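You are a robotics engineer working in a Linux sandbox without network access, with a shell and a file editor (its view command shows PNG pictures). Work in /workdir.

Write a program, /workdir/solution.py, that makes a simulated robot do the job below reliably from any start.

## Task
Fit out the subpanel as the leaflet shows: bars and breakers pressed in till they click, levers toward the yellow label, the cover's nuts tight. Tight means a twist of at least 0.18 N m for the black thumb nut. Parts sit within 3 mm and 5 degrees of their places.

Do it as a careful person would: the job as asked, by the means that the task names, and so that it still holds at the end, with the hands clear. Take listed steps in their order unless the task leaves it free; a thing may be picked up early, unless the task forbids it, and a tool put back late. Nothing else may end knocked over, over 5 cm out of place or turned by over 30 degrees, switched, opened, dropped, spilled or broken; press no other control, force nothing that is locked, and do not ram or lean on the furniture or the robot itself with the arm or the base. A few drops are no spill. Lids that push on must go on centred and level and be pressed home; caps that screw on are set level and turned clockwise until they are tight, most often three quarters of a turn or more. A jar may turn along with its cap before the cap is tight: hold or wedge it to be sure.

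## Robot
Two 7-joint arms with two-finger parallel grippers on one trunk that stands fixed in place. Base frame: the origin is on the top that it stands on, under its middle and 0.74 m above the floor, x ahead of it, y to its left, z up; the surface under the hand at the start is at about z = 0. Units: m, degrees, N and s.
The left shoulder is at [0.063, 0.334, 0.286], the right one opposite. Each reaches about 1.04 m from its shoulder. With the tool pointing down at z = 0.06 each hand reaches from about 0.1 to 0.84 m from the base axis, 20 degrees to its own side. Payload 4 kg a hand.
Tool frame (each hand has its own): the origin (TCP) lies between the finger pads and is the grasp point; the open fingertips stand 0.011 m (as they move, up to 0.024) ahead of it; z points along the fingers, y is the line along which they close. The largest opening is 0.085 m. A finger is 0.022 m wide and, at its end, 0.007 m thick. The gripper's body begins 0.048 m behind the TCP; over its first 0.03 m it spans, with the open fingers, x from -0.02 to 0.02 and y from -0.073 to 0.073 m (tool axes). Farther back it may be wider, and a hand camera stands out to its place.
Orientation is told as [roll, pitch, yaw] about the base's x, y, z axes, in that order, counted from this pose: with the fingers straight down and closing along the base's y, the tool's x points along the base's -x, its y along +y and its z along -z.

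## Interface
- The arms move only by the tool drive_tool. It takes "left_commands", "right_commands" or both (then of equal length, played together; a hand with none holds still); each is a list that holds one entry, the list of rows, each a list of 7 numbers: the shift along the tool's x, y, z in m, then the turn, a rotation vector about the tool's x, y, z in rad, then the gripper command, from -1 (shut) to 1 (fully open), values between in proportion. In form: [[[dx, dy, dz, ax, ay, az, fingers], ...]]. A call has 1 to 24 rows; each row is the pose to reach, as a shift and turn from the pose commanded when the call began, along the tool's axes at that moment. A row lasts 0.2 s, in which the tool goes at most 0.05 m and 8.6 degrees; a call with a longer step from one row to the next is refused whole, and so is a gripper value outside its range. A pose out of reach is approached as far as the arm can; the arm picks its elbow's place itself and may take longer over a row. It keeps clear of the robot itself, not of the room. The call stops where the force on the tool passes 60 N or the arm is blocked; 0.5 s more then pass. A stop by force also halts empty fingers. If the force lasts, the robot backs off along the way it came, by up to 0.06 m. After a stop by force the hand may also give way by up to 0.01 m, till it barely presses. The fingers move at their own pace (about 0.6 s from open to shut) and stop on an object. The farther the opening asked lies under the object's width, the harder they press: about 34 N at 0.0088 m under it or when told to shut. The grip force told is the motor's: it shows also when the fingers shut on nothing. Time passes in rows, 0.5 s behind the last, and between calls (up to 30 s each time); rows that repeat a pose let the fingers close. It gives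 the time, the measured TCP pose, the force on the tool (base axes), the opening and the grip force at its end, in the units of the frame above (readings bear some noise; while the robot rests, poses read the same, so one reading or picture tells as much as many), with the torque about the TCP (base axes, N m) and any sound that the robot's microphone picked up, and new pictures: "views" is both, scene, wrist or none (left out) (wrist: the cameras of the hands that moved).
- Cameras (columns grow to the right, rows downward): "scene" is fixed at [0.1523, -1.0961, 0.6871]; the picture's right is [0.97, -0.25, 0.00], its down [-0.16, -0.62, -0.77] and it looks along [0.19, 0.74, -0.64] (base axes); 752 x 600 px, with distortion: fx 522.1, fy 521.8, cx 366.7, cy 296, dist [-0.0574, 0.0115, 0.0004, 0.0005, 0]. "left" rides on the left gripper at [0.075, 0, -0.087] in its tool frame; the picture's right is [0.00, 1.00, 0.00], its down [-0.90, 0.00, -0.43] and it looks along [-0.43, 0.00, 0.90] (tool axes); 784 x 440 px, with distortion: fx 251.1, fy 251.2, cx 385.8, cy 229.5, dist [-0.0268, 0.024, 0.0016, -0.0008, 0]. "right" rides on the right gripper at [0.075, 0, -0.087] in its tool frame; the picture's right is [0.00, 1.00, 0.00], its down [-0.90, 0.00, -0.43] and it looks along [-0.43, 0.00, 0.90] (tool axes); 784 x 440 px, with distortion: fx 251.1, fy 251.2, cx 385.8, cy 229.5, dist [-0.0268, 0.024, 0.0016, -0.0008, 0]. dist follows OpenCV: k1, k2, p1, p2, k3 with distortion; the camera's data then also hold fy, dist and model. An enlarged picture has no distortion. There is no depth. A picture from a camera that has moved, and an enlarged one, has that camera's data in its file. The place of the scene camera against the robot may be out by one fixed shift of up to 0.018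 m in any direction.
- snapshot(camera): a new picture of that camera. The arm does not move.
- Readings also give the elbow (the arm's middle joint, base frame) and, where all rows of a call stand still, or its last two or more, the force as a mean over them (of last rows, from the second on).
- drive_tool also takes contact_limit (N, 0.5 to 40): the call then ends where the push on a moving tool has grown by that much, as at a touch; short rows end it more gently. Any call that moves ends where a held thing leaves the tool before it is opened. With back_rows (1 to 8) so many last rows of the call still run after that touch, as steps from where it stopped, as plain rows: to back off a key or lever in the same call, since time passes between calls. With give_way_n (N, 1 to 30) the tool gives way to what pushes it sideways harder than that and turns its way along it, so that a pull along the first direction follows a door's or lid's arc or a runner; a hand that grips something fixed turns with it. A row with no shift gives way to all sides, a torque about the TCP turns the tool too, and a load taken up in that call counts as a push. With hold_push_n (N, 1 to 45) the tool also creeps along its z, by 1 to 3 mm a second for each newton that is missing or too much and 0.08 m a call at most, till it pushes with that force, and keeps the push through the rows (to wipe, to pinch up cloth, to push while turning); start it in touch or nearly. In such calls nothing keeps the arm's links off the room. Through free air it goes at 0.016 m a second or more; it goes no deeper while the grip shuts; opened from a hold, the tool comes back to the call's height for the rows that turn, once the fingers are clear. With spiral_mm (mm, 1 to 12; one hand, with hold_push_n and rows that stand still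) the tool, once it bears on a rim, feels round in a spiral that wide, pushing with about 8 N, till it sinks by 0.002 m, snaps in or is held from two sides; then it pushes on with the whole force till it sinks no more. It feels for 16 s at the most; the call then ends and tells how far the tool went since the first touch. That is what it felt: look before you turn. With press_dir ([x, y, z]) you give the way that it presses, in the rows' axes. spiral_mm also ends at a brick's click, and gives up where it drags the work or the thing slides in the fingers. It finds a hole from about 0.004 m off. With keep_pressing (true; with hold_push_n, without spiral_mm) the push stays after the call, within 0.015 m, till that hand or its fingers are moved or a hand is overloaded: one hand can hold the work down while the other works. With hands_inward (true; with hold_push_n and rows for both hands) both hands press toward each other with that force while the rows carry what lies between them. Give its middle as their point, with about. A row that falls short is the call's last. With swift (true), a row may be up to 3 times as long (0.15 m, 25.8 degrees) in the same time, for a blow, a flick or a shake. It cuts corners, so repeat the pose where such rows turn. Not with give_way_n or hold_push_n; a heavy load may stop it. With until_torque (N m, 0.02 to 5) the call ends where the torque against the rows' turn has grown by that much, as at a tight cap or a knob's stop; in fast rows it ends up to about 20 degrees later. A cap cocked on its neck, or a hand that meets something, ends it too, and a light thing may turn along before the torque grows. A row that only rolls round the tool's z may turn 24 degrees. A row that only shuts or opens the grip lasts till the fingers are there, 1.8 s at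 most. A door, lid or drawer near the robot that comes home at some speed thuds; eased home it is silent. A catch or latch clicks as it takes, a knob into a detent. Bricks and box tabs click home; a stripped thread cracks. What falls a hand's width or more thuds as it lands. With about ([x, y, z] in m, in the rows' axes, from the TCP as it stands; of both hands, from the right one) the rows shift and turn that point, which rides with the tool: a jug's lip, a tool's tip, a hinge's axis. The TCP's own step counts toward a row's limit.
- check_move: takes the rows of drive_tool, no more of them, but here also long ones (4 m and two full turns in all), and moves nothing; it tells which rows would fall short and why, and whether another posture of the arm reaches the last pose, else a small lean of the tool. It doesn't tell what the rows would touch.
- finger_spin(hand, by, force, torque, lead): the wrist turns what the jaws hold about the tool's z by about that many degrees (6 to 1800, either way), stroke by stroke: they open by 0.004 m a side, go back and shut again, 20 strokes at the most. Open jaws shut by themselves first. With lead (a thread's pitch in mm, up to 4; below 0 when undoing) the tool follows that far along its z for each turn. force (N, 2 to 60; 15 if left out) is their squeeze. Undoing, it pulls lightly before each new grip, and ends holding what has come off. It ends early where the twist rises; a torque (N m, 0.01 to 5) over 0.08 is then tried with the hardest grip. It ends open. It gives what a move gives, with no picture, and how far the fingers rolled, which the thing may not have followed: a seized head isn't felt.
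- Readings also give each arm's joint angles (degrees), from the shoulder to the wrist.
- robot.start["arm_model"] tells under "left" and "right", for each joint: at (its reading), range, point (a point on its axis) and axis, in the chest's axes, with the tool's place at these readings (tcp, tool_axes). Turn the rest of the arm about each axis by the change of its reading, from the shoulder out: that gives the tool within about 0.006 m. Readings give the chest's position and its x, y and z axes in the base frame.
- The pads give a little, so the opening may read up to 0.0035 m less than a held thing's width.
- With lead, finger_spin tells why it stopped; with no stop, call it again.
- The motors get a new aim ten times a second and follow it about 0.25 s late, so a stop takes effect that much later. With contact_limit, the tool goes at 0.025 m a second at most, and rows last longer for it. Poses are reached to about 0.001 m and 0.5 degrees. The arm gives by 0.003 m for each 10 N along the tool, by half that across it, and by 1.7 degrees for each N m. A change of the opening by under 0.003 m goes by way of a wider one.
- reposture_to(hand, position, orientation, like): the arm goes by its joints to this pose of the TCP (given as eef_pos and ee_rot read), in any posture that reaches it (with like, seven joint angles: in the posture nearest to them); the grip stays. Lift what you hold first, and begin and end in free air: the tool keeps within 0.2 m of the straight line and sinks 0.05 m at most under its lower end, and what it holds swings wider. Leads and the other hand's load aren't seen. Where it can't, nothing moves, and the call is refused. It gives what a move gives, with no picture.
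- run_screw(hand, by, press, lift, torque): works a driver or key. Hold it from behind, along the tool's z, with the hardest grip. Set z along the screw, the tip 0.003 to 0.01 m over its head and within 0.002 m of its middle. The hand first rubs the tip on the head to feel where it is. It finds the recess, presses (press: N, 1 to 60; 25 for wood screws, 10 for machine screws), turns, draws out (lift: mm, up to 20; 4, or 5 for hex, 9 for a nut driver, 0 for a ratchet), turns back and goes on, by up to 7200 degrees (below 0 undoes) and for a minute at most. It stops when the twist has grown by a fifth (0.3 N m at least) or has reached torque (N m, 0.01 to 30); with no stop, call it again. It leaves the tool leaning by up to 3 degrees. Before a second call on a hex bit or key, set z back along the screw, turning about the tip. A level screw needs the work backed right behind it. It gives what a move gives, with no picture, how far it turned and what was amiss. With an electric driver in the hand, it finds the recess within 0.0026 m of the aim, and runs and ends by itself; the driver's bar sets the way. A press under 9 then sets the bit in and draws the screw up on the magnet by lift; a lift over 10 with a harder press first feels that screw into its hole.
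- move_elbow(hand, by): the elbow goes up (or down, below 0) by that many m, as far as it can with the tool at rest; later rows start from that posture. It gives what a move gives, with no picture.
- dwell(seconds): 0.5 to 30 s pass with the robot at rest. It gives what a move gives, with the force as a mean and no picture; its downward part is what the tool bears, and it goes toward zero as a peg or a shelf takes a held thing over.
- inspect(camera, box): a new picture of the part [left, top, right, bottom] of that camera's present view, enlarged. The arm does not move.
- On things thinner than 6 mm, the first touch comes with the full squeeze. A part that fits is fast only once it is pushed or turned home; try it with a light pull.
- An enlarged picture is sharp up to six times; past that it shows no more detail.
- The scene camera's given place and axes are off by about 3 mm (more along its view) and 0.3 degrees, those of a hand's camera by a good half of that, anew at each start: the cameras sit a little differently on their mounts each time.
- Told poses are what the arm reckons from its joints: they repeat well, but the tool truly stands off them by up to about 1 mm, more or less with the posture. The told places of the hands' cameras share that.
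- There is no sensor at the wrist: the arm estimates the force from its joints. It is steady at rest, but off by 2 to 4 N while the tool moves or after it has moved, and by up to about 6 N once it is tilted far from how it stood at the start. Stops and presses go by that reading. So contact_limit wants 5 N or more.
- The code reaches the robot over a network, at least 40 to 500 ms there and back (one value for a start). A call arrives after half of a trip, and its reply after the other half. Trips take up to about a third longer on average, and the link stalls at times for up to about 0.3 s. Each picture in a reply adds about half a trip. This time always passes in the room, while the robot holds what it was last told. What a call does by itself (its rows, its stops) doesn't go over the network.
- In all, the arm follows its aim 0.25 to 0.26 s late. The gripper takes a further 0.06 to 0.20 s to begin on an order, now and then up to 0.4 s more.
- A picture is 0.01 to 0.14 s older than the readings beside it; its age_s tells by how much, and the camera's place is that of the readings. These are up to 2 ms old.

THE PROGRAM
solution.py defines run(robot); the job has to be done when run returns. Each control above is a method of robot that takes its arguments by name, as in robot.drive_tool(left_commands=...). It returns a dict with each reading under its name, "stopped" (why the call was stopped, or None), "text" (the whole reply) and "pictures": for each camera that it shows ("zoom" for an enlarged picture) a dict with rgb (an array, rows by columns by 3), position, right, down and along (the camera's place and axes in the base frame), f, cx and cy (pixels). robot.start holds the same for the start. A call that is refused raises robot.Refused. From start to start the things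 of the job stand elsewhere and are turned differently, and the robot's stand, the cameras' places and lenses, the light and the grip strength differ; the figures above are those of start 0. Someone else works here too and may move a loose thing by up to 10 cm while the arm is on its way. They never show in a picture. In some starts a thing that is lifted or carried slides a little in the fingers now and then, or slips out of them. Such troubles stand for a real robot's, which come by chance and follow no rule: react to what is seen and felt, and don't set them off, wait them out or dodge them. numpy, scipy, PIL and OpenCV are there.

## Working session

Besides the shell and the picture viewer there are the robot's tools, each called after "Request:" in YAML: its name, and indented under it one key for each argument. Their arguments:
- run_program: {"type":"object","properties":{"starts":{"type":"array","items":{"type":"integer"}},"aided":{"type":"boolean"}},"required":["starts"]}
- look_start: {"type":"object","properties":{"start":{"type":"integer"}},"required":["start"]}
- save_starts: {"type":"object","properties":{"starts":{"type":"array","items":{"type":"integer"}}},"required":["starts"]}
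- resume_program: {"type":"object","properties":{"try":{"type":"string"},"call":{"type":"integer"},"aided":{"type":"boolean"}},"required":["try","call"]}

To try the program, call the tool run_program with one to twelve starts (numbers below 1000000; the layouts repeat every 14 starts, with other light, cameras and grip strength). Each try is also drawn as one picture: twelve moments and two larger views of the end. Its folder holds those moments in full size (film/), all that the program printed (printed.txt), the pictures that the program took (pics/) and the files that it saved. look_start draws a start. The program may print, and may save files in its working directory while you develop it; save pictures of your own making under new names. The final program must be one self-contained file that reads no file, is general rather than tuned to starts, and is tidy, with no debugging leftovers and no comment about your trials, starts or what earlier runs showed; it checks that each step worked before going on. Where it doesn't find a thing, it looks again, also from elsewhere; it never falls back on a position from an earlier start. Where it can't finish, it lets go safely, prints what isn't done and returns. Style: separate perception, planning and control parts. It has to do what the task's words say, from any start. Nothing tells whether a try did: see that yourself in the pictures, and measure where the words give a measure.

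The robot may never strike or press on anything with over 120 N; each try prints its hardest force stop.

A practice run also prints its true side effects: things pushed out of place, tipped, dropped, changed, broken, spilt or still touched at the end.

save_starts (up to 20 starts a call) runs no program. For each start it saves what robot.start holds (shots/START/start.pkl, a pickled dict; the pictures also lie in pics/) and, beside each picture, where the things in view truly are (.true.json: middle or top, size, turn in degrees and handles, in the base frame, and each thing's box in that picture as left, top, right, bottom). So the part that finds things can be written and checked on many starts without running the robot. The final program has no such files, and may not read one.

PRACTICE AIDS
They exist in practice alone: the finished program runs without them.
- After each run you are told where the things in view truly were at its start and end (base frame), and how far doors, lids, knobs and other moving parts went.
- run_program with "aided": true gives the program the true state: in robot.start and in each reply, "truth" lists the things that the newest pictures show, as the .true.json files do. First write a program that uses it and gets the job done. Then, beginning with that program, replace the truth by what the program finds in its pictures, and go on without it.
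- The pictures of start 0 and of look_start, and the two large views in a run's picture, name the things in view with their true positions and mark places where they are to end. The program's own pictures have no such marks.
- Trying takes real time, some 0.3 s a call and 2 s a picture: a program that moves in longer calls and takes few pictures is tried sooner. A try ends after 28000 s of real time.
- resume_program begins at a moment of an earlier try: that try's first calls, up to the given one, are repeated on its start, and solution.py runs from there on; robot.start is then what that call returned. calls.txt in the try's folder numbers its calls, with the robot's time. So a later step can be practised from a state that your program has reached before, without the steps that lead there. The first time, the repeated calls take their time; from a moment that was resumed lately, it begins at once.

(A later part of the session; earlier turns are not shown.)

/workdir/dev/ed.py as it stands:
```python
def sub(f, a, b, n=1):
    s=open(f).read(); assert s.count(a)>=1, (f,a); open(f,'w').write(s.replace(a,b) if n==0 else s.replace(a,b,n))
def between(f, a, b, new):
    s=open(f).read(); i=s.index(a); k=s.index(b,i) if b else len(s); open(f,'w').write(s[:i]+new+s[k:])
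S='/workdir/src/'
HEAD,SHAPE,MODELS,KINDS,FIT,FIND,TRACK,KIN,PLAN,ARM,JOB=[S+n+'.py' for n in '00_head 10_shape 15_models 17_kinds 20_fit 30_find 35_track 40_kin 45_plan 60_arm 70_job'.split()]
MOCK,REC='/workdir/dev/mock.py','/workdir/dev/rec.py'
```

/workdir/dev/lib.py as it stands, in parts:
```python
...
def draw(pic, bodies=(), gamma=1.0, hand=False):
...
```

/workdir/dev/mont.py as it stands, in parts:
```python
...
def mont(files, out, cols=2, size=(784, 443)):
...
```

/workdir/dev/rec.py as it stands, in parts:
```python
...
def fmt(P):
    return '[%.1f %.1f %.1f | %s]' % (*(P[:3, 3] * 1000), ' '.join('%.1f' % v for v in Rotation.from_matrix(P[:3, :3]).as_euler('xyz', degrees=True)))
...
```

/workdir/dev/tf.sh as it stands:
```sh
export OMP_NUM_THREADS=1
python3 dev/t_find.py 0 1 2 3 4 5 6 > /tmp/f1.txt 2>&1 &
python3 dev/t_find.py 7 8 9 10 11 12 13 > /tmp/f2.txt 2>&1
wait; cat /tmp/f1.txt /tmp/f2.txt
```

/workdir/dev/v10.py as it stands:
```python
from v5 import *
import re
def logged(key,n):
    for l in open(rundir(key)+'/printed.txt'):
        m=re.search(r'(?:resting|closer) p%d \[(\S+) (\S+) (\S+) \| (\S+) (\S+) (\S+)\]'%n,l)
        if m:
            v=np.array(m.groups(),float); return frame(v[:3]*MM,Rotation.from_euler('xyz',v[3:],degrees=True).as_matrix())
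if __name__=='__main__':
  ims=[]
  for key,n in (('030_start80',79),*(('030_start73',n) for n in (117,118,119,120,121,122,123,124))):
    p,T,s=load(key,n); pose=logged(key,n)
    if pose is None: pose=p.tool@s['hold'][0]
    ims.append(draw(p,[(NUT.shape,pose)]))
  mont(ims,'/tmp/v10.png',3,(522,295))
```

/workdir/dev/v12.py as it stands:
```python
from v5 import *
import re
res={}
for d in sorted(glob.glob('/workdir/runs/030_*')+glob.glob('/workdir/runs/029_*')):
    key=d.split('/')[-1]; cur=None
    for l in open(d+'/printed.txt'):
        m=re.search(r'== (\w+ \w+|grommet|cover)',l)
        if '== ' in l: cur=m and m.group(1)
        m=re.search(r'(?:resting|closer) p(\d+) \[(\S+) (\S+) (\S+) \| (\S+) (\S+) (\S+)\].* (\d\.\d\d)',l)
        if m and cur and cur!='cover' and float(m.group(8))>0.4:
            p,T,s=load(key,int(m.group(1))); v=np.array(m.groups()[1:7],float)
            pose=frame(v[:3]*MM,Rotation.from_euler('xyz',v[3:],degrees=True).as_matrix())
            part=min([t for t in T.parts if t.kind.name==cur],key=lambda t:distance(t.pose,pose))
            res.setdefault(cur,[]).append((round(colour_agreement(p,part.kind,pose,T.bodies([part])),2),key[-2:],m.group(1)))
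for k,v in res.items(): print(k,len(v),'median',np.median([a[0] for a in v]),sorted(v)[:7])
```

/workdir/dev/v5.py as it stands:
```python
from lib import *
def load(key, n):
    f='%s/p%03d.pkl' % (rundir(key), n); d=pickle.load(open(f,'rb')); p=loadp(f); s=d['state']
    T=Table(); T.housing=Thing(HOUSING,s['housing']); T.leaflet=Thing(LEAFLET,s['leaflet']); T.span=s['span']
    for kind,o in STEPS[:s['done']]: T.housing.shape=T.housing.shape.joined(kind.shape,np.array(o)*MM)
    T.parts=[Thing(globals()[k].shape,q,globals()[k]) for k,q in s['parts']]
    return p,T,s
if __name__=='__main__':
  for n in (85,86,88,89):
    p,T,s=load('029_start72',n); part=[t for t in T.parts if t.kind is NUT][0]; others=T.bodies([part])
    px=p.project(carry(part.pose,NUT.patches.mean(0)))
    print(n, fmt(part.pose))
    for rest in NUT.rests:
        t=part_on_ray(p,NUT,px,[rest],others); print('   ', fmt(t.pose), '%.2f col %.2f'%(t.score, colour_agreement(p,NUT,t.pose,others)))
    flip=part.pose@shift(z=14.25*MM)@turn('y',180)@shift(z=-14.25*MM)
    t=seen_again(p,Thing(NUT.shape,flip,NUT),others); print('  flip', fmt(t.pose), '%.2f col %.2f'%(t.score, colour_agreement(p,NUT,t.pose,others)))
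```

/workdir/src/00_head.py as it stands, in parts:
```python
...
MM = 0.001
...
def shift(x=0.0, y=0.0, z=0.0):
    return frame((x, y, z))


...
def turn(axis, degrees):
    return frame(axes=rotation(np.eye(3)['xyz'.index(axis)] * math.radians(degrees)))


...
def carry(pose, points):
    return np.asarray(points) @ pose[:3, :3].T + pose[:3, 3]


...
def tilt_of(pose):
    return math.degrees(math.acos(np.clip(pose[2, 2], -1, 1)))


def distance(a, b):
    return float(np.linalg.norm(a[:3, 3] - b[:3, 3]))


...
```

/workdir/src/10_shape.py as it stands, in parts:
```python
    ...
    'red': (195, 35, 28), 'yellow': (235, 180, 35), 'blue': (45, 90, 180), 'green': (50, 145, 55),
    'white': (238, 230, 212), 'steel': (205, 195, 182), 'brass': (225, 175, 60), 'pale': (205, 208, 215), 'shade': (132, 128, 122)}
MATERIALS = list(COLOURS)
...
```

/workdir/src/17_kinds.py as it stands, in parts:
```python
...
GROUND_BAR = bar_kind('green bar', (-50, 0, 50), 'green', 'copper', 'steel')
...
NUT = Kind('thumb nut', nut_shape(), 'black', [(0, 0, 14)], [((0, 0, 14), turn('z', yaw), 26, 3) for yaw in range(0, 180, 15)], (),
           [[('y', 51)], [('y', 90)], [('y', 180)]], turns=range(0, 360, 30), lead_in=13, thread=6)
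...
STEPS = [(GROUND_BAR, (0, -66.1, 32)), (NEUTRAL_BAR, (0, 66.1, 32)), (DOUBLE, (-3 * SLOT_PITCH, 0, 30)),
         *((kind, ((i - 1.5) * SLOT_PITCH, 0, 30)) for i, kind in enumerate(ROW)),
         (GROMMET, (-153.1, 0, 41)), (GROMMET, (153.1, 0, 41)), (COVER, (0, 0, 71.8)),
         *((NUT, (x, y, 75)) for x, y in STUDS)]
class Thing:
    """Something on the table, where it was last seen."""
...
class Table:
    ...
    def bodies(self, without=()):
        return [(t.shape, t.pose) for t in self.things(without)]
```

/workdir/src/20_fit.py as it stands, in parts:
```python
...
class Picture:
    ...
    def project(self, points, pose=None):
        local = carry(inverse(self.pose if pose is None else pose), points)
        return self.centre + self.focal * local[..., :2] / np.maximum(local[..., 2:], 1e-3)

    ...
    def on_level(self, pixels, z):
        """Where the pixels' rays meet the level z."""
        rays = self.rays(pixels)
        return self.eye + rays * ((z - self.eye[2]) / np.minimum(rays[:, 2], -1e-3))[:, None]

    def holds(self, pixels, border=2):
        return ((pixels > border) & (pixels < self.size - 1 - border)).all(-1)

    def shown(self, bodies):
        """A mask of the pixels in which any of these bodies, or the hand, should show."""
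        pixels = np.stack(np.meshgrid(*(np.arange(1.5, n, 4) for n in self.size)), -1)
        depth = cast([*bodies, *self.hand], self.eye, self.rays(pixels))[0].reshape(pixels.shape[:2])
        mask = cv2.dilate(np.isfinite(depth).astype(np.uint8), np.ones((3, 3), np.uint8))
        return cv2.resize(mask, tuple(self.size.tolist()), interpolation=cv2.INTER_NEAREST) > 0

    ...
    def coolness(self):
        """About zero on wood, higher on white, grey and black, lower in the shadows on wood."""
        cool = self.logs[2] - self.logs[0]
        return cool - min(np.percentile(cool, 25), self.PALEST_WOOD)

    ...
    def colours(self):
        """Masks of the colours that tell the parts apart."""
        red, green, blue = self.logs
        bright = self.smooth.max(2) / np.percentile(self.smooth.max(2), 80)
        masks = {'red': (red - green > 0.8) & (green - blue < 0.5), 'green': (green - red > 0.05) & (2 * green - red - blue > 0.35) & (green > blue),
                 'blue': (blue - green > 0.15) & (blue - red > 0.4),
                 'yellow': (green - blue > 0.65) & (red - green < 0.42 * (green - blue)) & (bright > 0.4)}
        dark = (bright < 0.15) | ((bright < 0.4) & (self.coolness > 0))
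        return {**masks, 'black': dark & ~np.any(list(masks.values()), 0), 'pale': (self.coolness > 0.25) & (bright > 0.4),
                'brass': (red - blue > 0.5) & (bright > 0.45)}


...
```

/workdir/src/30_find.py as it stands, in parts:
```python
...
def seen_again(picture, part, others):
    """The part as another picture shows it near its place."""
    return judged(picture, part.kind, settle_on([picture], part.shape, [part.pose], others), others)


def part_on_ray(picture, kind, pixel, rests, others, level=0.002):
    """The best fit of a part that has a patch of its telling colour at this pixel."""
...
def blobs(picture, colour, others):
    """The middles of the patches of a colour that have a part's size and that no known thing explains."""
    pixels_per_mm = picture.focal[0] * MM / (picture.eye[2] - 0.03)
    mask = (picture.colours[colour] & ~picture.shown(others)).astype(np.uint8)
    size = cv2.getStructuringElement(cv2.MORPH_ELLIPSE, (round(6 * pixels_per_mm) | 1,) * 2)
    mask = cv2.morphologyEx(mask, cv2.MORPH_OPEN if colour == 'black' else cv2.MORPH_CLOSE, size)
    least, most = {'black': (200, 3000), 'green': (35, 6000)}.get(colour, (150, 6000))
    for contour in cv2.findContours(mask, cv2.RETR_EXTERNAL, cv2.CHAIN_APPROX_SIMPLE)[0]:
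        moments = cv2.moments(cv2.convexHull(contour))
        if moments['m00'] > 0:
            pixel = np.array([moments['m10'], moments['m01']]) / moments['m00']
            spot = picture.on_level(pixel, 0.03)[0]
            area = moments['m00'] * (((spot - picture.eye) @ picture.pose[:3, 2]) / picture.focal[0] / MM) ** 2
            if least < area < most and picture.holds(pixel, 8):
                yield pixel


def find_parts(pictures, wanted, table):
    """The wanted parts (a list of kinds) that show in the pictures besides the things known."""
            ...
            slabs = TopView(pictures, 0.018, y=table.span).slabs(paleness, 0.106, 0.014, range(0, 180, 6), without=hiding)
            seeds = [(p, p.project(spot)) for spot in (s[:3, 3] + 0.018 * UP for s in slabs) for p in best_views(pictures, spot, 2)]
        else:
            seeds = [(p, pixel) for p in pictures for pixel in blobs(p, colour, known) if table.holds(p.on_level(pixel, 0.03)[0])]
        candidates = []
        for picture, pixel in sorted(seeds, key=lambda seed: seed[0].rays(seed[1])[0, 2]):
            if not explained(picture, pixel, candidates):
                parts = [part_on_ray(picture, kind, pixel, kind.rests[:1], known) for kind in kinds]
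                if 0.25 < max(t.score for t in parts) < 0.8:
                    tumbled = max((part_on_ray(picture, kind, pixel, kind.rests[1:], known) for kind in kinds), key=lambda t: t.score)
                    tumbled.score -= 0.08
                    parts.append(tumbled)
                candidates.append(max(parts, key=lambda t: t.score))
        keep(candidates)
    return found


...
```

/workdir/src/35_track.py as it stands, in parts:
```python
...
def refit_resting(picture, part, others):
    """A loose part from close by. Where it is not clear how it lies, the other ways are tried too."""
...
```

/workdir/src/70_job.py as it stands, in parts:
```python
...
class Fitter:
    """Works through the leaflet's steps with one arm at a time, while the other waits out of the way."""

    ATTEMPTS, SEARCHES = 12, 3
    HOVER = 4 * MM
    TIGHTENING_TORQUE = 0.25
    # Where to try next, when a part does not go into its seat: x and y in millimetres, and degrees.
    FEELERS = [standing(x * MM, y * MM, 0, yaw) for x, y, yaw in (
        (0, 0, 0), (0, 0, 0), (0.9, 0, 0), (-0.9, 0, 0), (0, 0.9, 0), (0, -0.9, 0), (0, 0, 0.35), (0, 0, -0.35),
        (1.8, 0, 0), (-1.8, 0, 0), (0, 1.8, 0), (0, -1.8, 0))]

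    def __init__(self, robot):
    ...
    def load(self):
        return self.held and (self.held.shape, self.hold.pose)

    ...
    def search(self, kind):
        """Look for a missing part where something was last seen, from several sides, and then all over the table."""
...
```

View /tmp/v10.png

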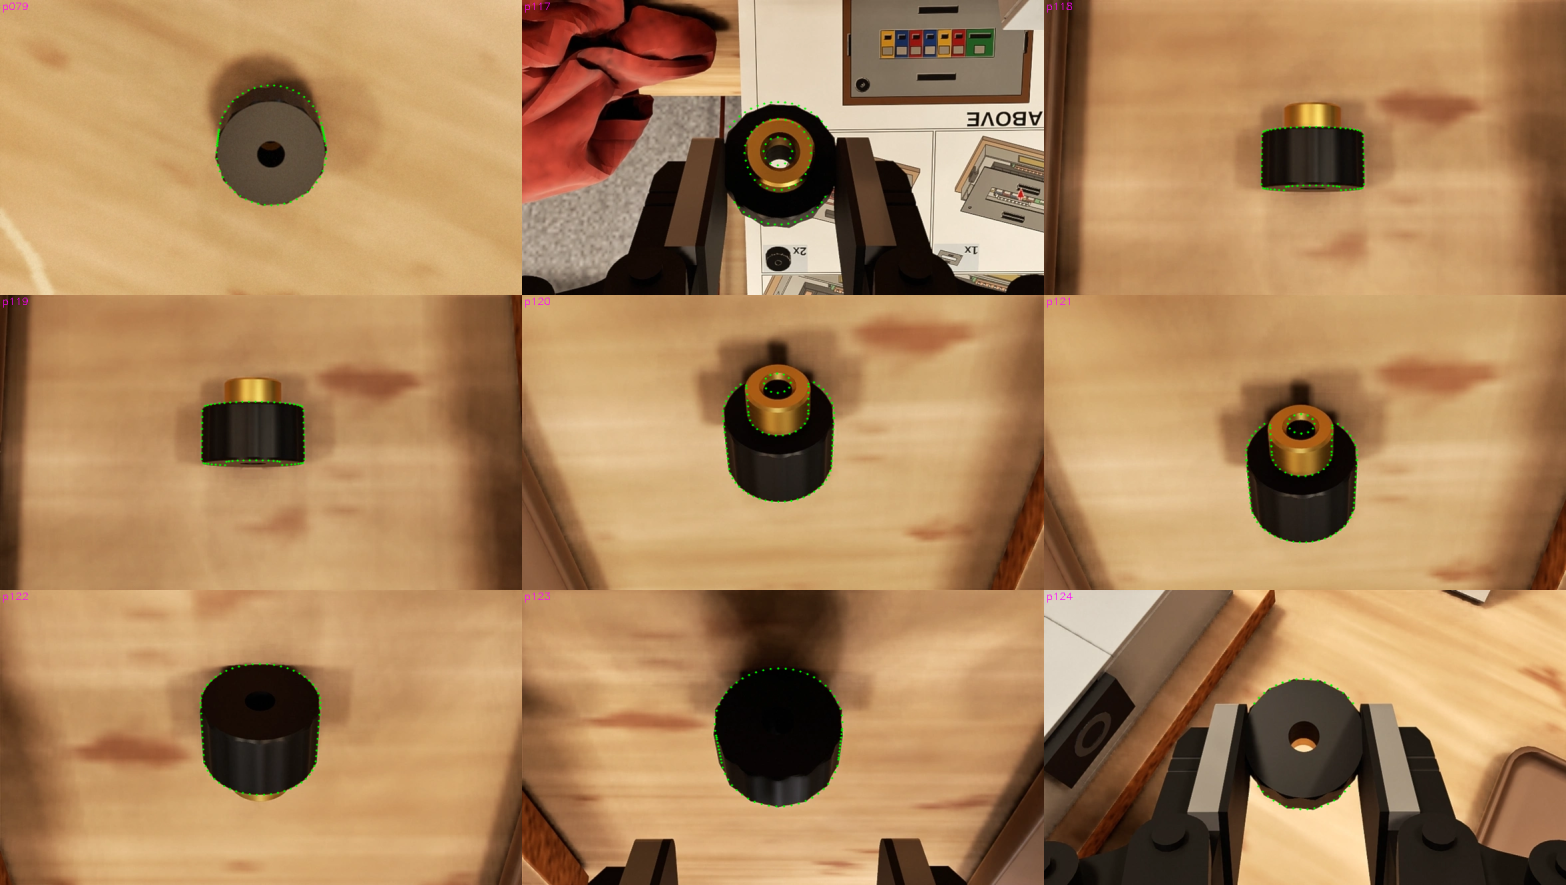

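```bash
cd /workdir/dev; cat > v13.py <<'E'
from v10 import *
for key,ns in (('030_start73',(112,115,118,119,120,121,122)),('029_start72',(85,88)),('030_start86',range(84,96))):
  for n in ns:
    pose=logged(key,n)
    if pose is None: continue
    p,T,s=load(key,n); part=min([t for t in T.parts if t.kind is NUT],key=lambda t:distance(t.pose,pose)); others=T.bodies([part])
    flip=pose@shift(z=14.25*MM)@turn('y',180)@shift(z=-14.25*MM)
    a,b=(seen_again(p,Thing(NUT.shape,q,NUT),others) for q in (pose,flip))
    r=refit_resting(p,part,others)
    print(key,n,'tilt %.0f logged %.2f flipped %.2f'%(tilt_of(pose),a.score,b.score),'-> same' if r.pose[:3,2]@pose[:3,2]>0.5 else '-> other','%.2f'%r.score)
E
OMP_NUM_THREADS=1 python3 -W ignore v13.py
python3 - <<'E'
from ed import *
sub(HEAD,"'brass': (225, 175, 60)","'brass': (215, 165, 45)")
sub(FIT,"dark = (bright < 0.15) | ((bright < 0.4) & (self.coolness > 0))","dark = bright < np.select([self.coolness > 0.3, self.coolness > 0], [0.5, 0.4], 0.15)")
sub(JOB,"ATTEMPTS, SEARCHES = 12, 3","ATTEMPTS, SEARCHES = 20, 3")
E
OMP_NUM_THREADS=1 python3 -W ignore v13.py;  OMP_NUM_THREADS=1 python3 -W ignore v12.py
```

```text
030_start73 112 tilt 180 logged 0.85 flipped 0.58 -> same 0.86
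030_start73 115 tilt 180 logged 0.94 flipped 0.40 -> same 0.94
030_start73 118 tilt 90 logged 0.94 flipped 0.94 -> same 0.94
030_start73 119 tilt 90 logged 0.93 flipped 0.94 -> same 0.94
030_start73 120 tilt 90 logged 0.88 flipped 0.51 -> same 0.89
030_start73 121 tilt 90 logged 0.84 flipped 0.50 -> same 0.86
030_start73 122 tilt 90 logged 0.91 flipped 0.46 -> same 0.92
029_start72 85 tilt 90 logged 0.44 flipped 0.76 -> other 0.76
029_start72 88 tilt 0 logged 0.45 flipped 0.85 -> other 0.88
030_start86 88 tilt 90 logged 0.79 flipped 0.72 -> same 0.79
030_start86 89 tilt 90 logged 0.78 flipped 0.65 -> same 0.80
030_start86 91 tilt 51 logged 0.94 flipped 0.46 -> same 0.92
030_start86 92 tilt 51 logged 0.95 flipped 0.47 -> same 0.95
030_start86 94 tilt 0 logged 0.92 flipped 0.52 -> same 0.92
030_start86 95 tilt 0 logged 0.94 flipped 0.47 -> same 0.94
030_start73 112 tilt 180 logged 0.85 flipped 0.58 -> same 0.86
030_start73 115 tilt 180 logged 0.94 flipped 0.40 -> same 0.94
030_start73 118 tilt 90 logged 0.94 flipped 0.94 -> same 0.94
030_start73 119 tilt 90 logged 0.93 flipped 0.94 -> same 0.94
030_start73 120 tilt 90 logged 0.88 flipped 0.51 -> same 0.89
030_start73 121 tilt 90 logged 0.84 flipped 0.50 -> same 0.86
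030_start73 122 tilt 90 logged 0.91 flipped 0.46 -> same 0.92
029_start72 85 tilt 90 logged 0.44 flipped 0.76 -> other 0.76
029_start72 88 tilt 0 logged 0.45 flipped 0.85 -> other 0.88
030_start86 88 tilt 90 logged 0.79 flipped 0.72 -> same 0.79
030_start86 89 tilt 90 logged 0.78 flipped 0.65 -> same 0.80
030_start86 91 tilt 51 logged 0.94 flipped 0.46 -> same 0.92
030_start86 92 tilt 51 logged 0.95 flipped 0.47 -> same 0.95
030_start86 94 tilt 0 logged 0.92 flipped 0.52 -> same 0.92
030_start86 95 tilt 0 logged 0.94 flipped 0.47 -> same 0.94
green bar 40 median 0.97 [(0.62, '82', '14'), (0.86, '82', '11'), (0.9, '83', '11'), (0.91, '76', '14'), (0.92, '82', '10'), (0.95, '78', '11'), (0.95, '82', '13')]
white bar 33 median 0.98 [(0.81, '79', '16'), (0.85, '74', '19'), (0.86, '74', '18'), (0.91, '72', '16'), (0.93, '73', '16'), (0.93, '77', '19'), (0.93, '78', '16')]
green breaker 38 median 0.94 [(0.79, '72', '24'), (0.79, '83', '27'), (0.8, '77', '27'), (0.8, '86', '27'), (0.83, '79', '24'), (0.84, '84', '28'), (0.85, '77', '26')]
red breaker 68 median 0.94 [(0.72, '78', '43'), (0.75, '78', '25'), (0.77, '84', '33'), (0.78, '73', '58'), (0.78, '78', '26'), (0.8, '77', '46'), (0.82, '80', '25')]
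yellow breaker 62 median 0.93 [(0.71, '84', '58'), (0.72, '83', '59'), (0.79, '83', '60'), (0.8, '79', '33'), (0.84, '74', '60'), (0.85, '71', '30'), (0.86, '73', '74')]
blue breaker 78 median 0.93 [(0.58, '75', '48'), (0.64, '79', '51'), (0.66, '84', '43'), (0.7, '73', '44'), (0.7, '73', '69'), (0.71, '78', '62'), (0.71, '78', '63')]
grommet 82 median 0.97 [(0.83, '79', '67'), (0.87, '79', '66'), (0.9, '84', '64'), (0.91, '78', '72'), (0.92, '84', '63'), (0.93, '81', '59'), (0.93, '81', '65')]
thumb nut 93 median 0.96 [(0.1, '72', '86'), (0.13, '72', '88'), (0.22, '72', '85'), (0.24, '72', '89'), (0.42, '80', '79'), (0.82, '81', '89'), (0.83, '86', '83')]Traceback (most recent call last):
  File "<stdin>", line 2, in <module>
  File "/workdir/dev/ed.py", line 2, in sub
    s=open(f).read(); assert s.count(a)>=1, (f,a); open(f,'w').write(s.replace(a,b) if n==0 else s.replace(a,b,n))
                             ^^^^^^^^^^^^^
AssertionError: ('/workdir/src/00_head.py', "'brass': (225, 175, 60)")
```

```bash
cd /workdir/dev; python3 - <<'E'
from ed import *
sub(SHAPE,"'brass': (225, 175, 60)","'brass': (215, 165, 45)")
sub(FIT,"dark = (bright < 0.15) | ((bright < 0.4) & (self.coolness > 0))","dark = bright < np.select([self.coolness > 0.3, self.coolness > 0], [0.5, 0.4], 0.15)")
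sub(JOB,"ATTEMPTS, SEARCHES = 12, 3","ATTEMPTS, SEARCHES = 20, 3")
E
OMP_NUM_THREADS=1 python3 -W ignore v13.py &  OMP_NUM_THREADS=1 python3 -W ignore v12.py; wait
```

```text
030_start73 112 tilt 180 logged 0.84 flipped 0.58 -> same 0.85
030_start73 115 tilt 180 logged 0.94 flipped 0.40 -> same 0.94
030_start73 118 tilt 90 logged 0.80 flipped 0.88 -> other 0.85
030_start73 119 tilt 90 logged 0.79 flipped 0.94 -> other 0.93
030_start73 120 tilt 90 logged 0.81 flipped 0.49 -> same 0.82
030_start73 121 tilt 90 logged 0.79 flipped 0.48 -> same 0.81
030_start73 122 tilt 90 logged 0.92 flipped 0.43 -> same 0.92
029_start72 85 tilt 90 logged 0.45 flipped 0.71 -> other 0.70
029_start72 88 tilt 0 logged 0.45 flipped 0.85 -> other 0.88
030_start86 88 tilt 90 logged 0.72 flipped 0.62 -> same 0.72
030_start86 89 tilt 90 logged 0.72 flipped 0.58 -> same 0.73
030_start86 91 tilt 51 logged 0.94 flipped 0.43 -> same 0.92
030_start86 92 tilt 51 logged 0.95 flipped 0.45 -> same 0.95
030_start86 94 tilt 0 logged 0.92 flipped 0.52 -> same 0.92
030_start86 95 tilt 0 logged 0.94 flipped 0.47 -> same 0.94
green bar 40 median 0.97 [(0.62, '82', '14'), (0.86, '82', '11'), (0.9, '83', '11'), (0.91, '76', '14'), (0.92, '82', '10'), (0.95, '78', '11'), (0.95, '82', '13')]
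white bar 33 median 0.98 [(0.81, '79', '16'), (0.85, '74', '19'), (0.86, '74', '18'), (0.91, '72', '16'), (0.93, '73', '16'), (0.93, '77', '19'), (0.93, '78', '16')]
green breaker 38 median 0.94 [(0.79, '72', '24'), (0.79, '83', '27'), (0.79, '86', '27'), (0.8, '77', '27'), (0.83, '79', '24'), (0.84, '83', '26'), (0.84, '84', '28')]
red breaker 68 median 0.94 [(0.71, '78', '43'), (0.75, '78', '25'), (0.77, '73', '58'), (0.77, '84', '33'), (0.78, '78', '26'), (0.8, '77', '46'), (0.82, '80', '25')]
yellow breaker 62 median 0.93 [(0.71, '84', '58'), (0.72, '83', '59'), (0.79, '83', '60'), (0.8, '79', '33'), (0.83, '74', '60'), (0.85, '71', '30'), (0.86, '73', '74')]
blue breaker 78 median 0.92 [(0.63, '84', '43'), (0.64, '75', '48'), (0.65, '79', '51'), (0.67, '73', '44'), (0.67, '73', '69'), (0.68, '78', '62'), (0.7, '78', '63')]
grommet 82 median 0.97 [(0.83, '79', '67'), (0.86, '79', '66'), (0.9, '84', '64'), (0.91, '78', '72'), (0.92, '84', '63'), (0.93, '81', '59'), (0.93, '81', '65')]
thumb nut 93 median 0.96 [(0.1, '72', '86'), (0.13, '72', '88'), (0.23, '72', '85'), (0.24, '72', '89'), (0.42, '80', '79'), (0.83, '86', '83'), (0.84, '73', '98')]
```

```bash
cd /workdir/dev; cat > v14.py <<'E'
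from v10 import *
p,T,s=load('030_start80',79); pose=logged('030_start80',79)
c=np.round(p.project(carry(pose,[(0.008,0,0.021),(-0.008,0,0.021),(0,0.008,0.021),(0,-0.008,0.021)]))).astype(int)
b=p.smooth.max(2)/np.percentile(p.smooth.max(2),80)
for x,y in c: print(p.smooth[y,x], round(float(b[y,x]),2), round(float(p.coolness[y,x]),2), {k:bool(v[y,x]) for k,v in p.colours.items()})
E
OMP_NUM_THREADS=1 python3 -W ignore v14.py
```

```text
[90 72 55] 0.41 0.18 {'red': False, 'green': False, 'blue': False, 'yellow': False, 'black': False, 'pale': False, 'brass': False}
[99 82 63] 0.46 0.22 {'red': False, 'green': False, 'blue': False, 'yellow': False, 'black': False, 'pale': False, 'brass': False}
[93 76 59] 0.43 0.22 {'red': False, 'green': False, 'blue': False, 'yellow': False, 'black': False, 'pale': False, 'brass': False}
[91 75 58] 0.42 0.22 {'red': False, 'green': False, 'blue': False, 'yellow': False, 'black': False, 'pale': False, 'brass': False}
```

```bash
cd /workdir/dev; python3 - <<'E'
from ed import *
sub(FIT,"self.coolness > 0.3, self.coolness > 0]","self.coolness > 0.15, self.coolness > 0]")
sub(FIT,"'brass': (red - blue > 0.5) & (bright > 0.45)}","'brass': (red - blue > 0.5) & (bright > 0.5)}")
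E
OMP_NUM_THREADS=1 python3 -W ignore v13.py &  OMP_NUM_THREADS=1 python3 -W ignore v12.py; wait; cd ..; bash dev/tf.sh 2>&1 | grep -v housing
```

```text
030_start73 112 tilt 180 logged 0.84 flipped 0.59 -> same 0.85
030_start73 115 tilt 180 logged 0.94 flipped 0.42 -> same 0.94
030_start73 118 tilt 90 logged 0.80 flipped 0.92 -> other 0.93
030_start73 119 tilt 90 logged 0.79 flipped 0.94 -> other 0.93
030_start73 120 tilt 90 logged 0.81 flipped 0.49 -> same 0.82
030_start73 121 tilt 90 logged 0.79 flipped 0.49 -> same 0.81
030_start73 122 tilt 90 logged 0.92 flipped 0.43 -> same 0.92
029_start72 85 tilt 90 logged 0.45 flipped 0.72 -> other 0.70
029_start72 88 tilt 0 logged 0.46 flipped 0.85 -> other 0.88
030_start86 88 tilt 90 logged 0.72 flipped 0.63 -> same 0.72
030_start86 89 tilt 90 logged 0.72 flipped 0.59 -> same 0.73
030_start86 91 tilt 51 logged 0.94 flipped 0.43 -> same 0.92
030_start86 92 tilt 51 logged 0.95 flipped 0.45 -> same 0.95
030_start86 94 tilt 0 logged 0.92 flipped 0.52 -> same 0.92
030_start86 95 tilt 0 logged 0.94 flipped 0.47 -> same 0.94
green bar 40 median 0.97 [(0.62, '82', '14'), (0.86, '82', '11'), (0.9, '83', '11'), (0.91, '76', '14'), (0.92, '82', '10'), (0.95, '78', '11'), (0.95, '82', '13')]
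white bar 33 median 0.98 [(0.81, '79', '16'), (0.85, '74', '19'), (0.86, '74', '18'), (0.91, '72', '16'), (0.93, '73', '16'), (0.93, '77', '19'), (0.93, '78', '16')]
green breaker 38 median 0.94 [(0.78, '72', '24'), (0.79, '83', '27'), (0.79, '86', '27'), (0.8, '77', '27'), (0.83, '79', '24'), (0.84, '83', '26'), (0.84, '84', '28')]
red breaker 68 median 0.93 [(0.71, '78', '43'), (0.75, '78', '25'), (0.77, '73', '58'), (0.77, '84', '33'), (0.78, '78', '26'), (0.8, '77', '46'), (0.82, '80', '25')]
yellow breaker 62 median 0.93 [(0.71, '84', '58'), (0.72, '83', '59'), (0.79, '83', '60'), (0.8, '79', '33'), (0.83, '74', '60'), (0.85, '71', '30'), (0.85, '72', '33')]
blue breaker 78 median 0.92 [(0.63, '84', '43'), (0.64, '75', '48'), (0.65, '79', '51'), (0.67, '73', '44'), (0.67, '73', '69'), (0.68, '78', '62'), (0.7, '78', '63')]
grommet 82 median 0.97 [(0.79, '79', '67'), (0.84, '79', '66'), (0.85, '78', '72'), (0.89, '78', '73'), (0.9, '84', '64'), (0.92, '83', '65'), (0.92, '84', '63')]
thumb nut 93 median 0.96 [(0.1, '72', '86'), (0.15, '72', '88'), (0.25, '72', '85'), (0.27, '72', '89'), (0.78, '73', '98'), (0.83, '86', '83'), (0.85, '77', '90')]
    [-0.87  0.38] grt0.96 grt0.87 cor1.00 grr0.89 rer0.84 yer0.89 blr0.91 rer0.81 blr0.90 yer0.90 whr0.87 grr0.89 tht0.92 tht0.94 17.7s
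    [-0.46  0.78] grt0.94 grt0.90 cor0.99 grr0.88 rer0.84 yer0.94 blr0.90 rer0.89 blr0.85 yer0.93 whr0.82 grr0.84 tht0.92 tht0.95 21.8s
    [-0.47  0.78] grt0.95 grt0.96 cor0.99 grr0.95 rer0.89 yer0.88 blr0.90 rer0.86 blr0.93 yer0.92 whr0.69 grr0.89 tht0.94 tht0.81 21.4s
    [-0.41  0.84] grt0.96 grt0.96 cor0.99 grr0.93 rer0.94 yer0.91 blr0.94 rer0.84 blr0.92 yer0.89 whr0.78 grr0.86 tht0.95 tht0.92 25.5s
    [-0.81  0.43] grt0.97 grt0.98 cor1.00 grr0.85 rer0.91 yer0.88 blr0.93 rer0.92 blr0.95 yer0.93 whr0.94 grr0.94 tht0.94 tht0.88 14.2s
    [-0.41  0.84] grt0.94 cor0.99 grr0.95 rer0.91 yer0.95 blr0.94 rer0.90 blr0.96 yer0.89 whr0.69 grr0.78 tht0.95 tht0.91 EXTRA grommet [0.092 0.25  0.016] 0.93 27.7s
    [-0.46  0.78] grt0.96 grt0.93 cor1.00 grr0.92 rer0.92 yer0.85 blr0.88 rer0.91 blr0.94 yer0.79 whr0.79 grr0.83 tht0.89 tht0.91 23.3s
    [-0.47  0.78] grt0.96 grt0.95 cor0.99 grr0.89 rer0.79 yer0.90 blr0.92 rer0.86 blr0.94 yer0.95 whr0.84 grr0.86 tht0.88 (BAD dy 0 tilt 0/51 d 3.4) tht0.91 23.2s
    [-0.46  0.78] grt0.94 grt0.94 cor1.00 grr0.94 rer0.85 yer0.87 blr0.96 rer0.87 blr0.93 yer0.95 whr0.80 grr0.55 tht0.94 tht0.93 19.5s
    [-0.47  0.78] grt0.94 grt0.96 cor1.00 grr0.86 rer0.90 yer0.94 blr0.92 rer0.89 blr0.84 yer0.81 whr0.93 grr0.73 tht0.91 tht0.90 25.4s
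    [-0.87  0.38] grt0.94 grt0.93 cor0.98 grr0.95 rer0.94 yer0.84 blr0.95 rer0.92 blr0.90 yer0.89 whr0.95 grr0.70 tht0.94 tht0.90 25.8s
    [-0.47  0.78] grt0.92 grt0.88 cor0.99 grr0.86 rer0.82 yer0.92 blr0.97 rer0.83 blr0.92 yer0.83 whr0.97 grr0.82 tht0.91 tht0.90 14.8s
    [-0.46  0.78] grt0.92 grt0.90 cor1.00 grr0.96 rer0.93 yer0.90 blr0.95 rer0.84 blr0.96 yer0.92 whr0.69 grr0.88 tht0.94 tht0.93 19.4s
    [-0.58  0.66] grt0.97 grt0.96 cor0.98 grr0.94 rer0.93 yer0.81 blr0.90 rer0.81 blr0.85 yer0.81 whr0.99 grr0.83 tht0.94 tht0.86 19.3s
```

```bash
cd /workdir/dev; cat > v15.py <<'E'
from v10 import *
ims=[draw(load('030_start73',n)[0]) for n in (37,38,39,40,52,53,54,106,107,108,109,110)]
mont(ims,'/tmp/v10.png',3,(522,295))
E
OMP_NUM_THREADS=1 python3 -W ignore v15.py
```

```text
(no output)
```

View /tmp/v10.png

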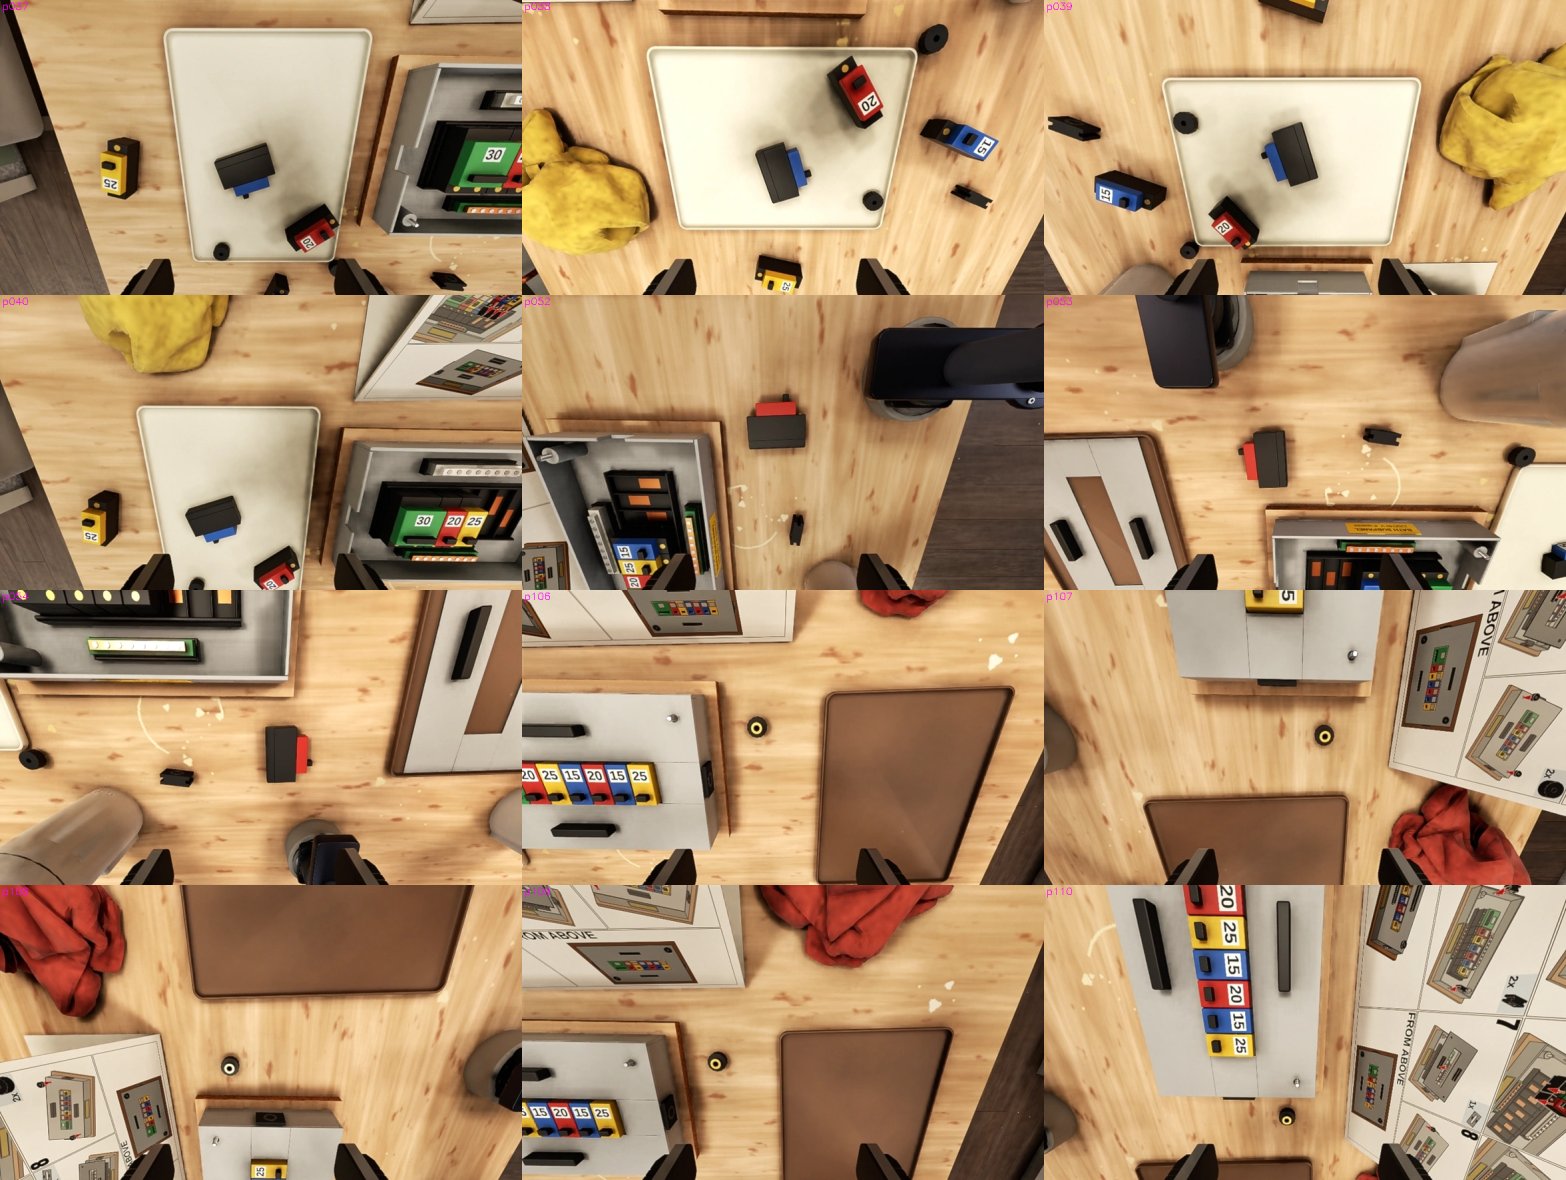

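```bash
cd /workdir/dev; python3 - <<'E'
from ed import *
sub(FIND,'''    size = cv2.getStructuringElement(''','''    outlines = cv2.findContours(mask, cv2.RETR_LIST, cv2.CHAIN_APPROX_SIMPLE)[0]
    cv2.drawContours(mask, [hole for hole in outlines if cv2.contourArea(hole) < 400 * pixels_per_mm ** 2], -1, 1, cv2.FILLED)
    size = cv2.getStructuringElement(''')
sub(FIND,"if 0.25 < max(t.score for t in parts) < 0.8:","if max(t.score for t in parts) < 0.8:")
E
cat > v16.py <<'E'
from v10 import *
for d in sorted(glob.glob('/workdir/runs/030_*')+glob.glob('/workdir/runs/029_*')+glob.glob('/workdir/runs/024_*')):
  key=d.split('/')[-1]
  for l in open(d+'/printed.txt'):
    m=re.search(r'find p(\d+)',l)
    if m and int(m.group(1))>6:
        n=int(m.group(1)); p,T,s=load(key,n)
        need=collections.Counter(k for k,_ in STEPS[s['done']:])-collections.Counter(t.kind for t in T.parts)
        t0=time.time(); r=find_parts([p],list(need.elements()),T)
        print(key,n,[k.name for k in need],['%s %s %.2f'%(t.kind.name,fmt(t.pose),t.score) for t in r],'%.1fs'%(time.time()-t0),flush=True)
E
OMP_NUM_THREADS=1 python3 -W ignore v16.py
```

```text
024_start56 22 ['green breaker'] ['green breaker [321.0 295.5 -0.6 | -0.03 -0.00 -36.71] 0.89'] 0.6s
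024_start58 86 ['thumb nut'] [] 0.1s
024_start58 87 ['thumb nut'] [] 0.1s
024_start58 88 ['thumb nut'] [] 0.1s
024_start58 89 ['thumb nut'] [] 0.2s
024_start58 90 ['thumb nut'] [] 0.4s
024_start58 91 ['thumb nut'] [] 0.1s
024_start58 92 ['thumb nut'] [] 0.2s
024_start58 93 ['thumb nut'] [] 0.7s
024_start58 94 ['thumb nut'] [] 0.1s
024_start58 95 ['thumb nut'] [] 0.1s
024_start58 96 ['thumb nut'] [] 0.1s
024_start58 97 ['thumb nut'] [] 0.1s
024_start58 98 ['thumb nut'] [] 0.1s
024_start58 99 ['thumb nut'] [] 0.1s
024_start58 100 ['thumb nut'] [] 0.1s
024_start58 104 ['thumb nut'] [] 0.1s
024_start58 105 ['thumb nut'] [] 0.1s
024_start58 106 ['thumb nut'] [] 0.1s
024_start58 107 ['thumb nut'] [] 0.1s
024_start58 108 ['thumb nut'] [] 0.4s
024_start58 109 ['thumb nut'] [] 0.1s
024_start58 110 ['thumb nut'] [] 0.1s
024_start58 111 ['thumb nut'] [] 0.8s
024_start58 112 ['thumb nut'] [] 0.1s
024_start58 113 ['thumb nut'] [] 0.4s
024_start58 114 ['thumb nut'] [] 0.1s
024_start58 115 ['thumb nut'] [] 0.1s
024_start58 116 ['thumb nut'] [] 0.1s
024_start58 117 ['thumb nut'] [] 0.1s
024_start58 118 ['thumb nut'] [] 0.0s
024_start60 95 ['thumb nut'] [] 0.1s
024_start60 96 ['thumb nut'] [] 0.1s
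024_start60 97 ['thumb nut'] [] 0.1s
024_start60 98 ['thumb nut'] [] 0.1s
024_start60 99 ['thumb nut'] [] 0.1s
024_start60 100 ['thumb nut'] [] 0.1s
024_start60 101 ['thumb nut'] [] 0.1s
024_start60 102 ['thumb nut'] [] 0.1s
024_start60 103 ['thumb nut'] [] 0.1s
024_start60 104 ['thumb nut'] [] 0.1s
024_start60 105 ['thumb nut'] [] 0.1s
024_start60 106 ['thumb nut'] [] 0.1s
024_start60 107 ['thumb nut'] [] 0.1s
024_start60 108 ['thumb nut'] [] 0.4s
024_start60 109 ['thumb nut'] [] 0.1s
024_start60 116 ['thumb nut'] [] 0.1s
024_start60 117 ['thumb nut'] [] 0.1s
024_start60 118 ['thumb nut'] [] 0.1s
024_start60 119 ['thumb nut'] [] 0.1s
024_start60 120 ['thumb nut'] [] 0.2s
024_start60 121 ['thumb nut'] [] 0.1s
024_start60 122 ['thumb nut'] [] 0.1s
024_start60 123 ['thumb nut'] ['thumb nut [351.9 439.6 7.7 | 0.00 51.00 -127.73] 0.43'] 0.4s
024_start62 82 ['thumb nut'] [] 0.1s
024_start62 83 ['thumb nut'] [] 0.4s
024_start62 84 ['thumb nut'] [] 0.1s
024_start62 85 ['thumb nut'] [] 0.1s
024_start62 86 ['thumb nut'] [] 0.1s
024_start62 87 ['thumb nut'] [] 0.5s
024_start62 88 ['thumb nut'] ['thumb nut [232.3 764.8 7.4 | -0.00 50.99 89.82] 0.46'] 0.4s
024_start62 97 ['thumb nut'] [] 0.1s
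024_start62 98 ['thumb nut'] [] 0.1s
024_start62 99 ['thumb nut'] [] 0.1s
024_start62 100 ['thumb nut'] [] 0.1s
024_start62 101 ['thumb nut'] [] 0.1s
024_start62 102 ['thumb nut'] ['thumb nut [616.9 789.0 2.1 | -0.00 -0.00 14.60] 0.55'] 0.3s
024_start63 85 ['thumb nut'] [] 0.1s
024_start63 86 ['thumb nut'] [] 0.1s
024_start63 87 ['thumb nut'] [] 0.1s
024_start63 88 ['thumb nut'] [] 0.1s
024_start63 89 ['thumb nut'] [] 0.1s
024_start63 90 ['thumb nut'] [] 0.4s
024_start63 92 ['thumb nut'] [] 0.4s
024_start63 93 ['thumb nut'] [] 0.4s
024_start63 95 ['thumb nut'] [] 0.1s
024_start63 96 ['thumb nut'] [] 0.1s
024_start63 97 ['thumb nut'] [] 0.1s
024_start63 98 ['thumb nut'] [] 0.1s
024_start63 99 ['thumb nut'] [] 0.1s
024_start63 100 ['thumb nut'] [] 0.1s
024_start63 101 ['thumb nut'] [] 0.1s
024_start63 102 ['thumb nut'] [] 0.1s
024_start63 103 ['thumb nut'] [] 0.4s
024_start63 104 ['thumb nut'] [] 0.1s
024_start63 105 ['thumb nut'] [] 0.2s
024_start63 106 ['thumb nut'] [] 0.5s
024_start63 107 ['thumb nut'] [] 0.4s
024_start63 108 ['thumb nut'] [] 0.1s
024_start63 109 ['thumb nut'] [] 0.3s
024_start63 110 ['thumb nut'] [] 0.1s
024_start63 114 ['thumb nut'] [] 0.1s
024_start63 115 ['thumb nut'] [] 0.0s
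024_start63 116 ['thumb nut'] [] 0.4s
024_start63 117 ['thumb nut'] ['thumb nut [568.5 307.8 2.3 | 0.00 0.00 -5.40] 0.52'] 0.4s
029_start77 12 ['green bar'] ['green bar [315.9 481.5 2.3 | -0.01 0.00 -8.05] 0.48'] 2.8s
029_start78 50 ['blue breaker'] ['blue breaker [368.2 554.7 14.1 | -160.83 89.98 136.82] 0.89'] 1.7s
029_start78 51 ['blue breaker'] ['blue breaker [367.5 554.2 14.6 | 150.76 89.98 88.88] 0.89'] 1.6s
029_start78 52 ['blue breaker'] ['blue breaker [368.8 554.0 14.5 | -172.63 89.99 125.03] 0.86'] 1.5s
029_start78 53 ['blue breaker'] ['blue breaker [367.7 554.0 13.7 | 178.07 89.98 115.82] 0.86'] 1.7s
029_start78 54 ['blue breaker'] ['blue breaker [368.0 554.3 13.9 | 172.05 89.99 109.74] 0.88'] 1.7s
029_start78 55 ['blue breaker'] ['blue breaker [367.9 554.9 14.0 | -144.80 89.98 153.15] 0.87'] 1.7s
029_start78 56 ['blue breaker'] [] 0.1s
029_start78 57 ['blue breaker'] [] 0.1s
029_start78 58 ['blue breaker'] ['blue breaker [368.5 556.6 13.7 | -136.65 89.98 161.12] 0.86'] 1.5s
030_start73 37 ['blue breaker'] ['blue breaker [349.9 574.6 14.3 | -170.70 89.99 27.18] 0.90'] 1.6s
030_start73 38 ['blue breaker'] ['blue breaker [350.1 574.3 14.1 | -166.84 89.99 31.01] 0.86'] 1.5s
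030_start73 39 ['blue breaker'] ['blue breaker [350.7 574.5 15.4 | 155.07 89.99 -6.71] 0.87'] 1.5s
030_start73 40 ['blue breaker'] ['blue breaker [349.3 574.4 13.2 | 172.60 89.99 10.50] 0.89'] 1.7s
030_start73 52 ['red breaker'] ['red breaker [156.9 82.4 14.3 | 171.50 89.99 83.80] 0.74'] 1.4s
030_start73 53 ['red breaker'] ['red breaker [156.6 82.8 13.5 | 168.27 89.99 80.84] 0.85'] 1.6s
030_start73 54 ['red breaker'] ['red breaker [157.4 83.2 13.7 | -169.96 89.98 102.18] 0.86'] 1.7s
030_start73 106 ['thumb nut'] [] 0.1s
030_start73 107 ['thumb nut'] [] 0.1s
030_start73 108 ['thumb nut'] [] 0.1s
030_start73 109 ['thumb nut'] [] 0.1s
030_start73 110 ['thumb nut'] [] 0.2s
030_start73 111 ['thumb nut'] ['thumb nut [398.9 -0.9 22.7 | 180.00 0.00 -165.40] 0.74'] 0.4s
030_start84 15 ['green bar'] [] 2.8s
030_start86 17 ['white bar'] ['white bar [503.9 -69.9 0.8 | 0.00 -0.01 159.47] 0.83'] 5.9s
```

```bash
cd /workdir/dev; sed -n '22,36p' ../runs/030_start84/printed.txt | cut -c1-170; cat > v17.py <<'E'
from v10 import *
ims=[]
for key,n,col in (('030_start73',106,'black'),('030_start84',15,'green'),('029_start77',12,'green')):
    p,T,s=load(key,n); im=draw(p); sh=p.shown(T.bodies())
    m=im.copy(); m[sh]=m[sh]//3+np.array([80,0,0],np.uint8); m[p.colours[col]&~sh]=(255,0,255)
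    for px in blobs(p,col,T.bodies()):
        cv2.circle(m,tuple(px.astype(int)),5,(0,255,0),1); k=NUT if col=='black' else GROUND_BAR
        print(key,n,px.round(),T.holds(p.on_level(px,0.03)[0]),[('%.2f'%t.score,fmt(t.pose)) for t in (part_on_ray(p,k,px,r,T.bodies()) for r in (k.rests[:1],k.rests[1:]))])
    ims+=[im,m]
mont(ims,'/tmp/v10.png',2)
E
OMP_NUM_THREADS=1 python3 -W ignore v17.py
```

```text
 122 c46 calib p12 [356.2 -305.5 -0.5 | 0.0 0.0 -72.2] 0.94 fix [-0.6 -1.4  1. ] [-0.18 -0.01  0.07] (1.1s)
 134 c49    resting p13 [321.9 13.6 4.0 | 0.0 -0.0 0.5] d [-0.5 -0.9 1.0 | 0.0 -0.0 0.0] 0.96 
 141 c52    closer p14 [277.6 16.1 3.8 | 0.0 -0.0 0.1] d [-44.3 2.9 -0.1 | 0.0 0.0 -0.4] 0.26 
 145 c55 find p15 
        green bar [318.8 28.3 2.4 | -0.0 0.0 0.5] 0.48 (2.3s)
green bar: it is not where it was
 145 c55 == green bar ('left', '[318.8 28.3 2.4 | -0.0 0.0 0.5]', 'relay [221.0 -97.5 0.0 | 0.0 0.0 0.0]', 'hold 1 cost 22') (2.3s)
 152 c58    resting p16 [295.2 27.8 4.5 | 0.0 -0.0 0.4] d [-23.6 -0.3 2.2 | 0.0 -0.0 -0.1] 0.91 (2.8s)
 152 c59    resting p17 [295.2 27.8 4.7 | 0.0 -0.0 0.4] d [0.0 0.0 0.2 | 0.0 -0.0 0.0] 0.91 
green bar: it lies otherwise than it seemed
 152 c59 == green bar ('left', '[295.2 27.8 4.7 | 0.0 -0.0 0.4]', 'seat', 'hold 0 cost 15') 
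 158 c62    resting p18 [295.0 27.7 4.0 | 0.0 -0.0 0.4] d [-0.2 -0.1 -0.7 | 0.0 -0.0 0.0] 0.95 
 165 c65    closer p19 [295.1 27.6 4.1 | 0.0 -0.0 0.4] d [0.1 -0.1 0.1 | 0.0 0.0 -0.0] 0.94 
 176 c71    picked w 8.7 (8.4) off [-0.3 0.0 0.5 | 0.0 0.0 0.0] 
 182 c74    held p20 [0.4 0.9 0.2 | -0.1 0.4 0.1] 0.79 
030_start84 15 [368. 222.] True [('0.41', '[282.6 28.1 2.5 | -0.01 -0.00 0.43]'), ('0.38', '[343.0 33.0 56.9 | 175.41 90.00 86.72]')]
029_start77 12 [363. 264.] True [('0.48', '[315.9 481.5 2.3 | -0.01 0.00 -8.05]'), ('0.42', '[311.1 474.8 9.1 | 90.00 -0.00 171.91]')]
```

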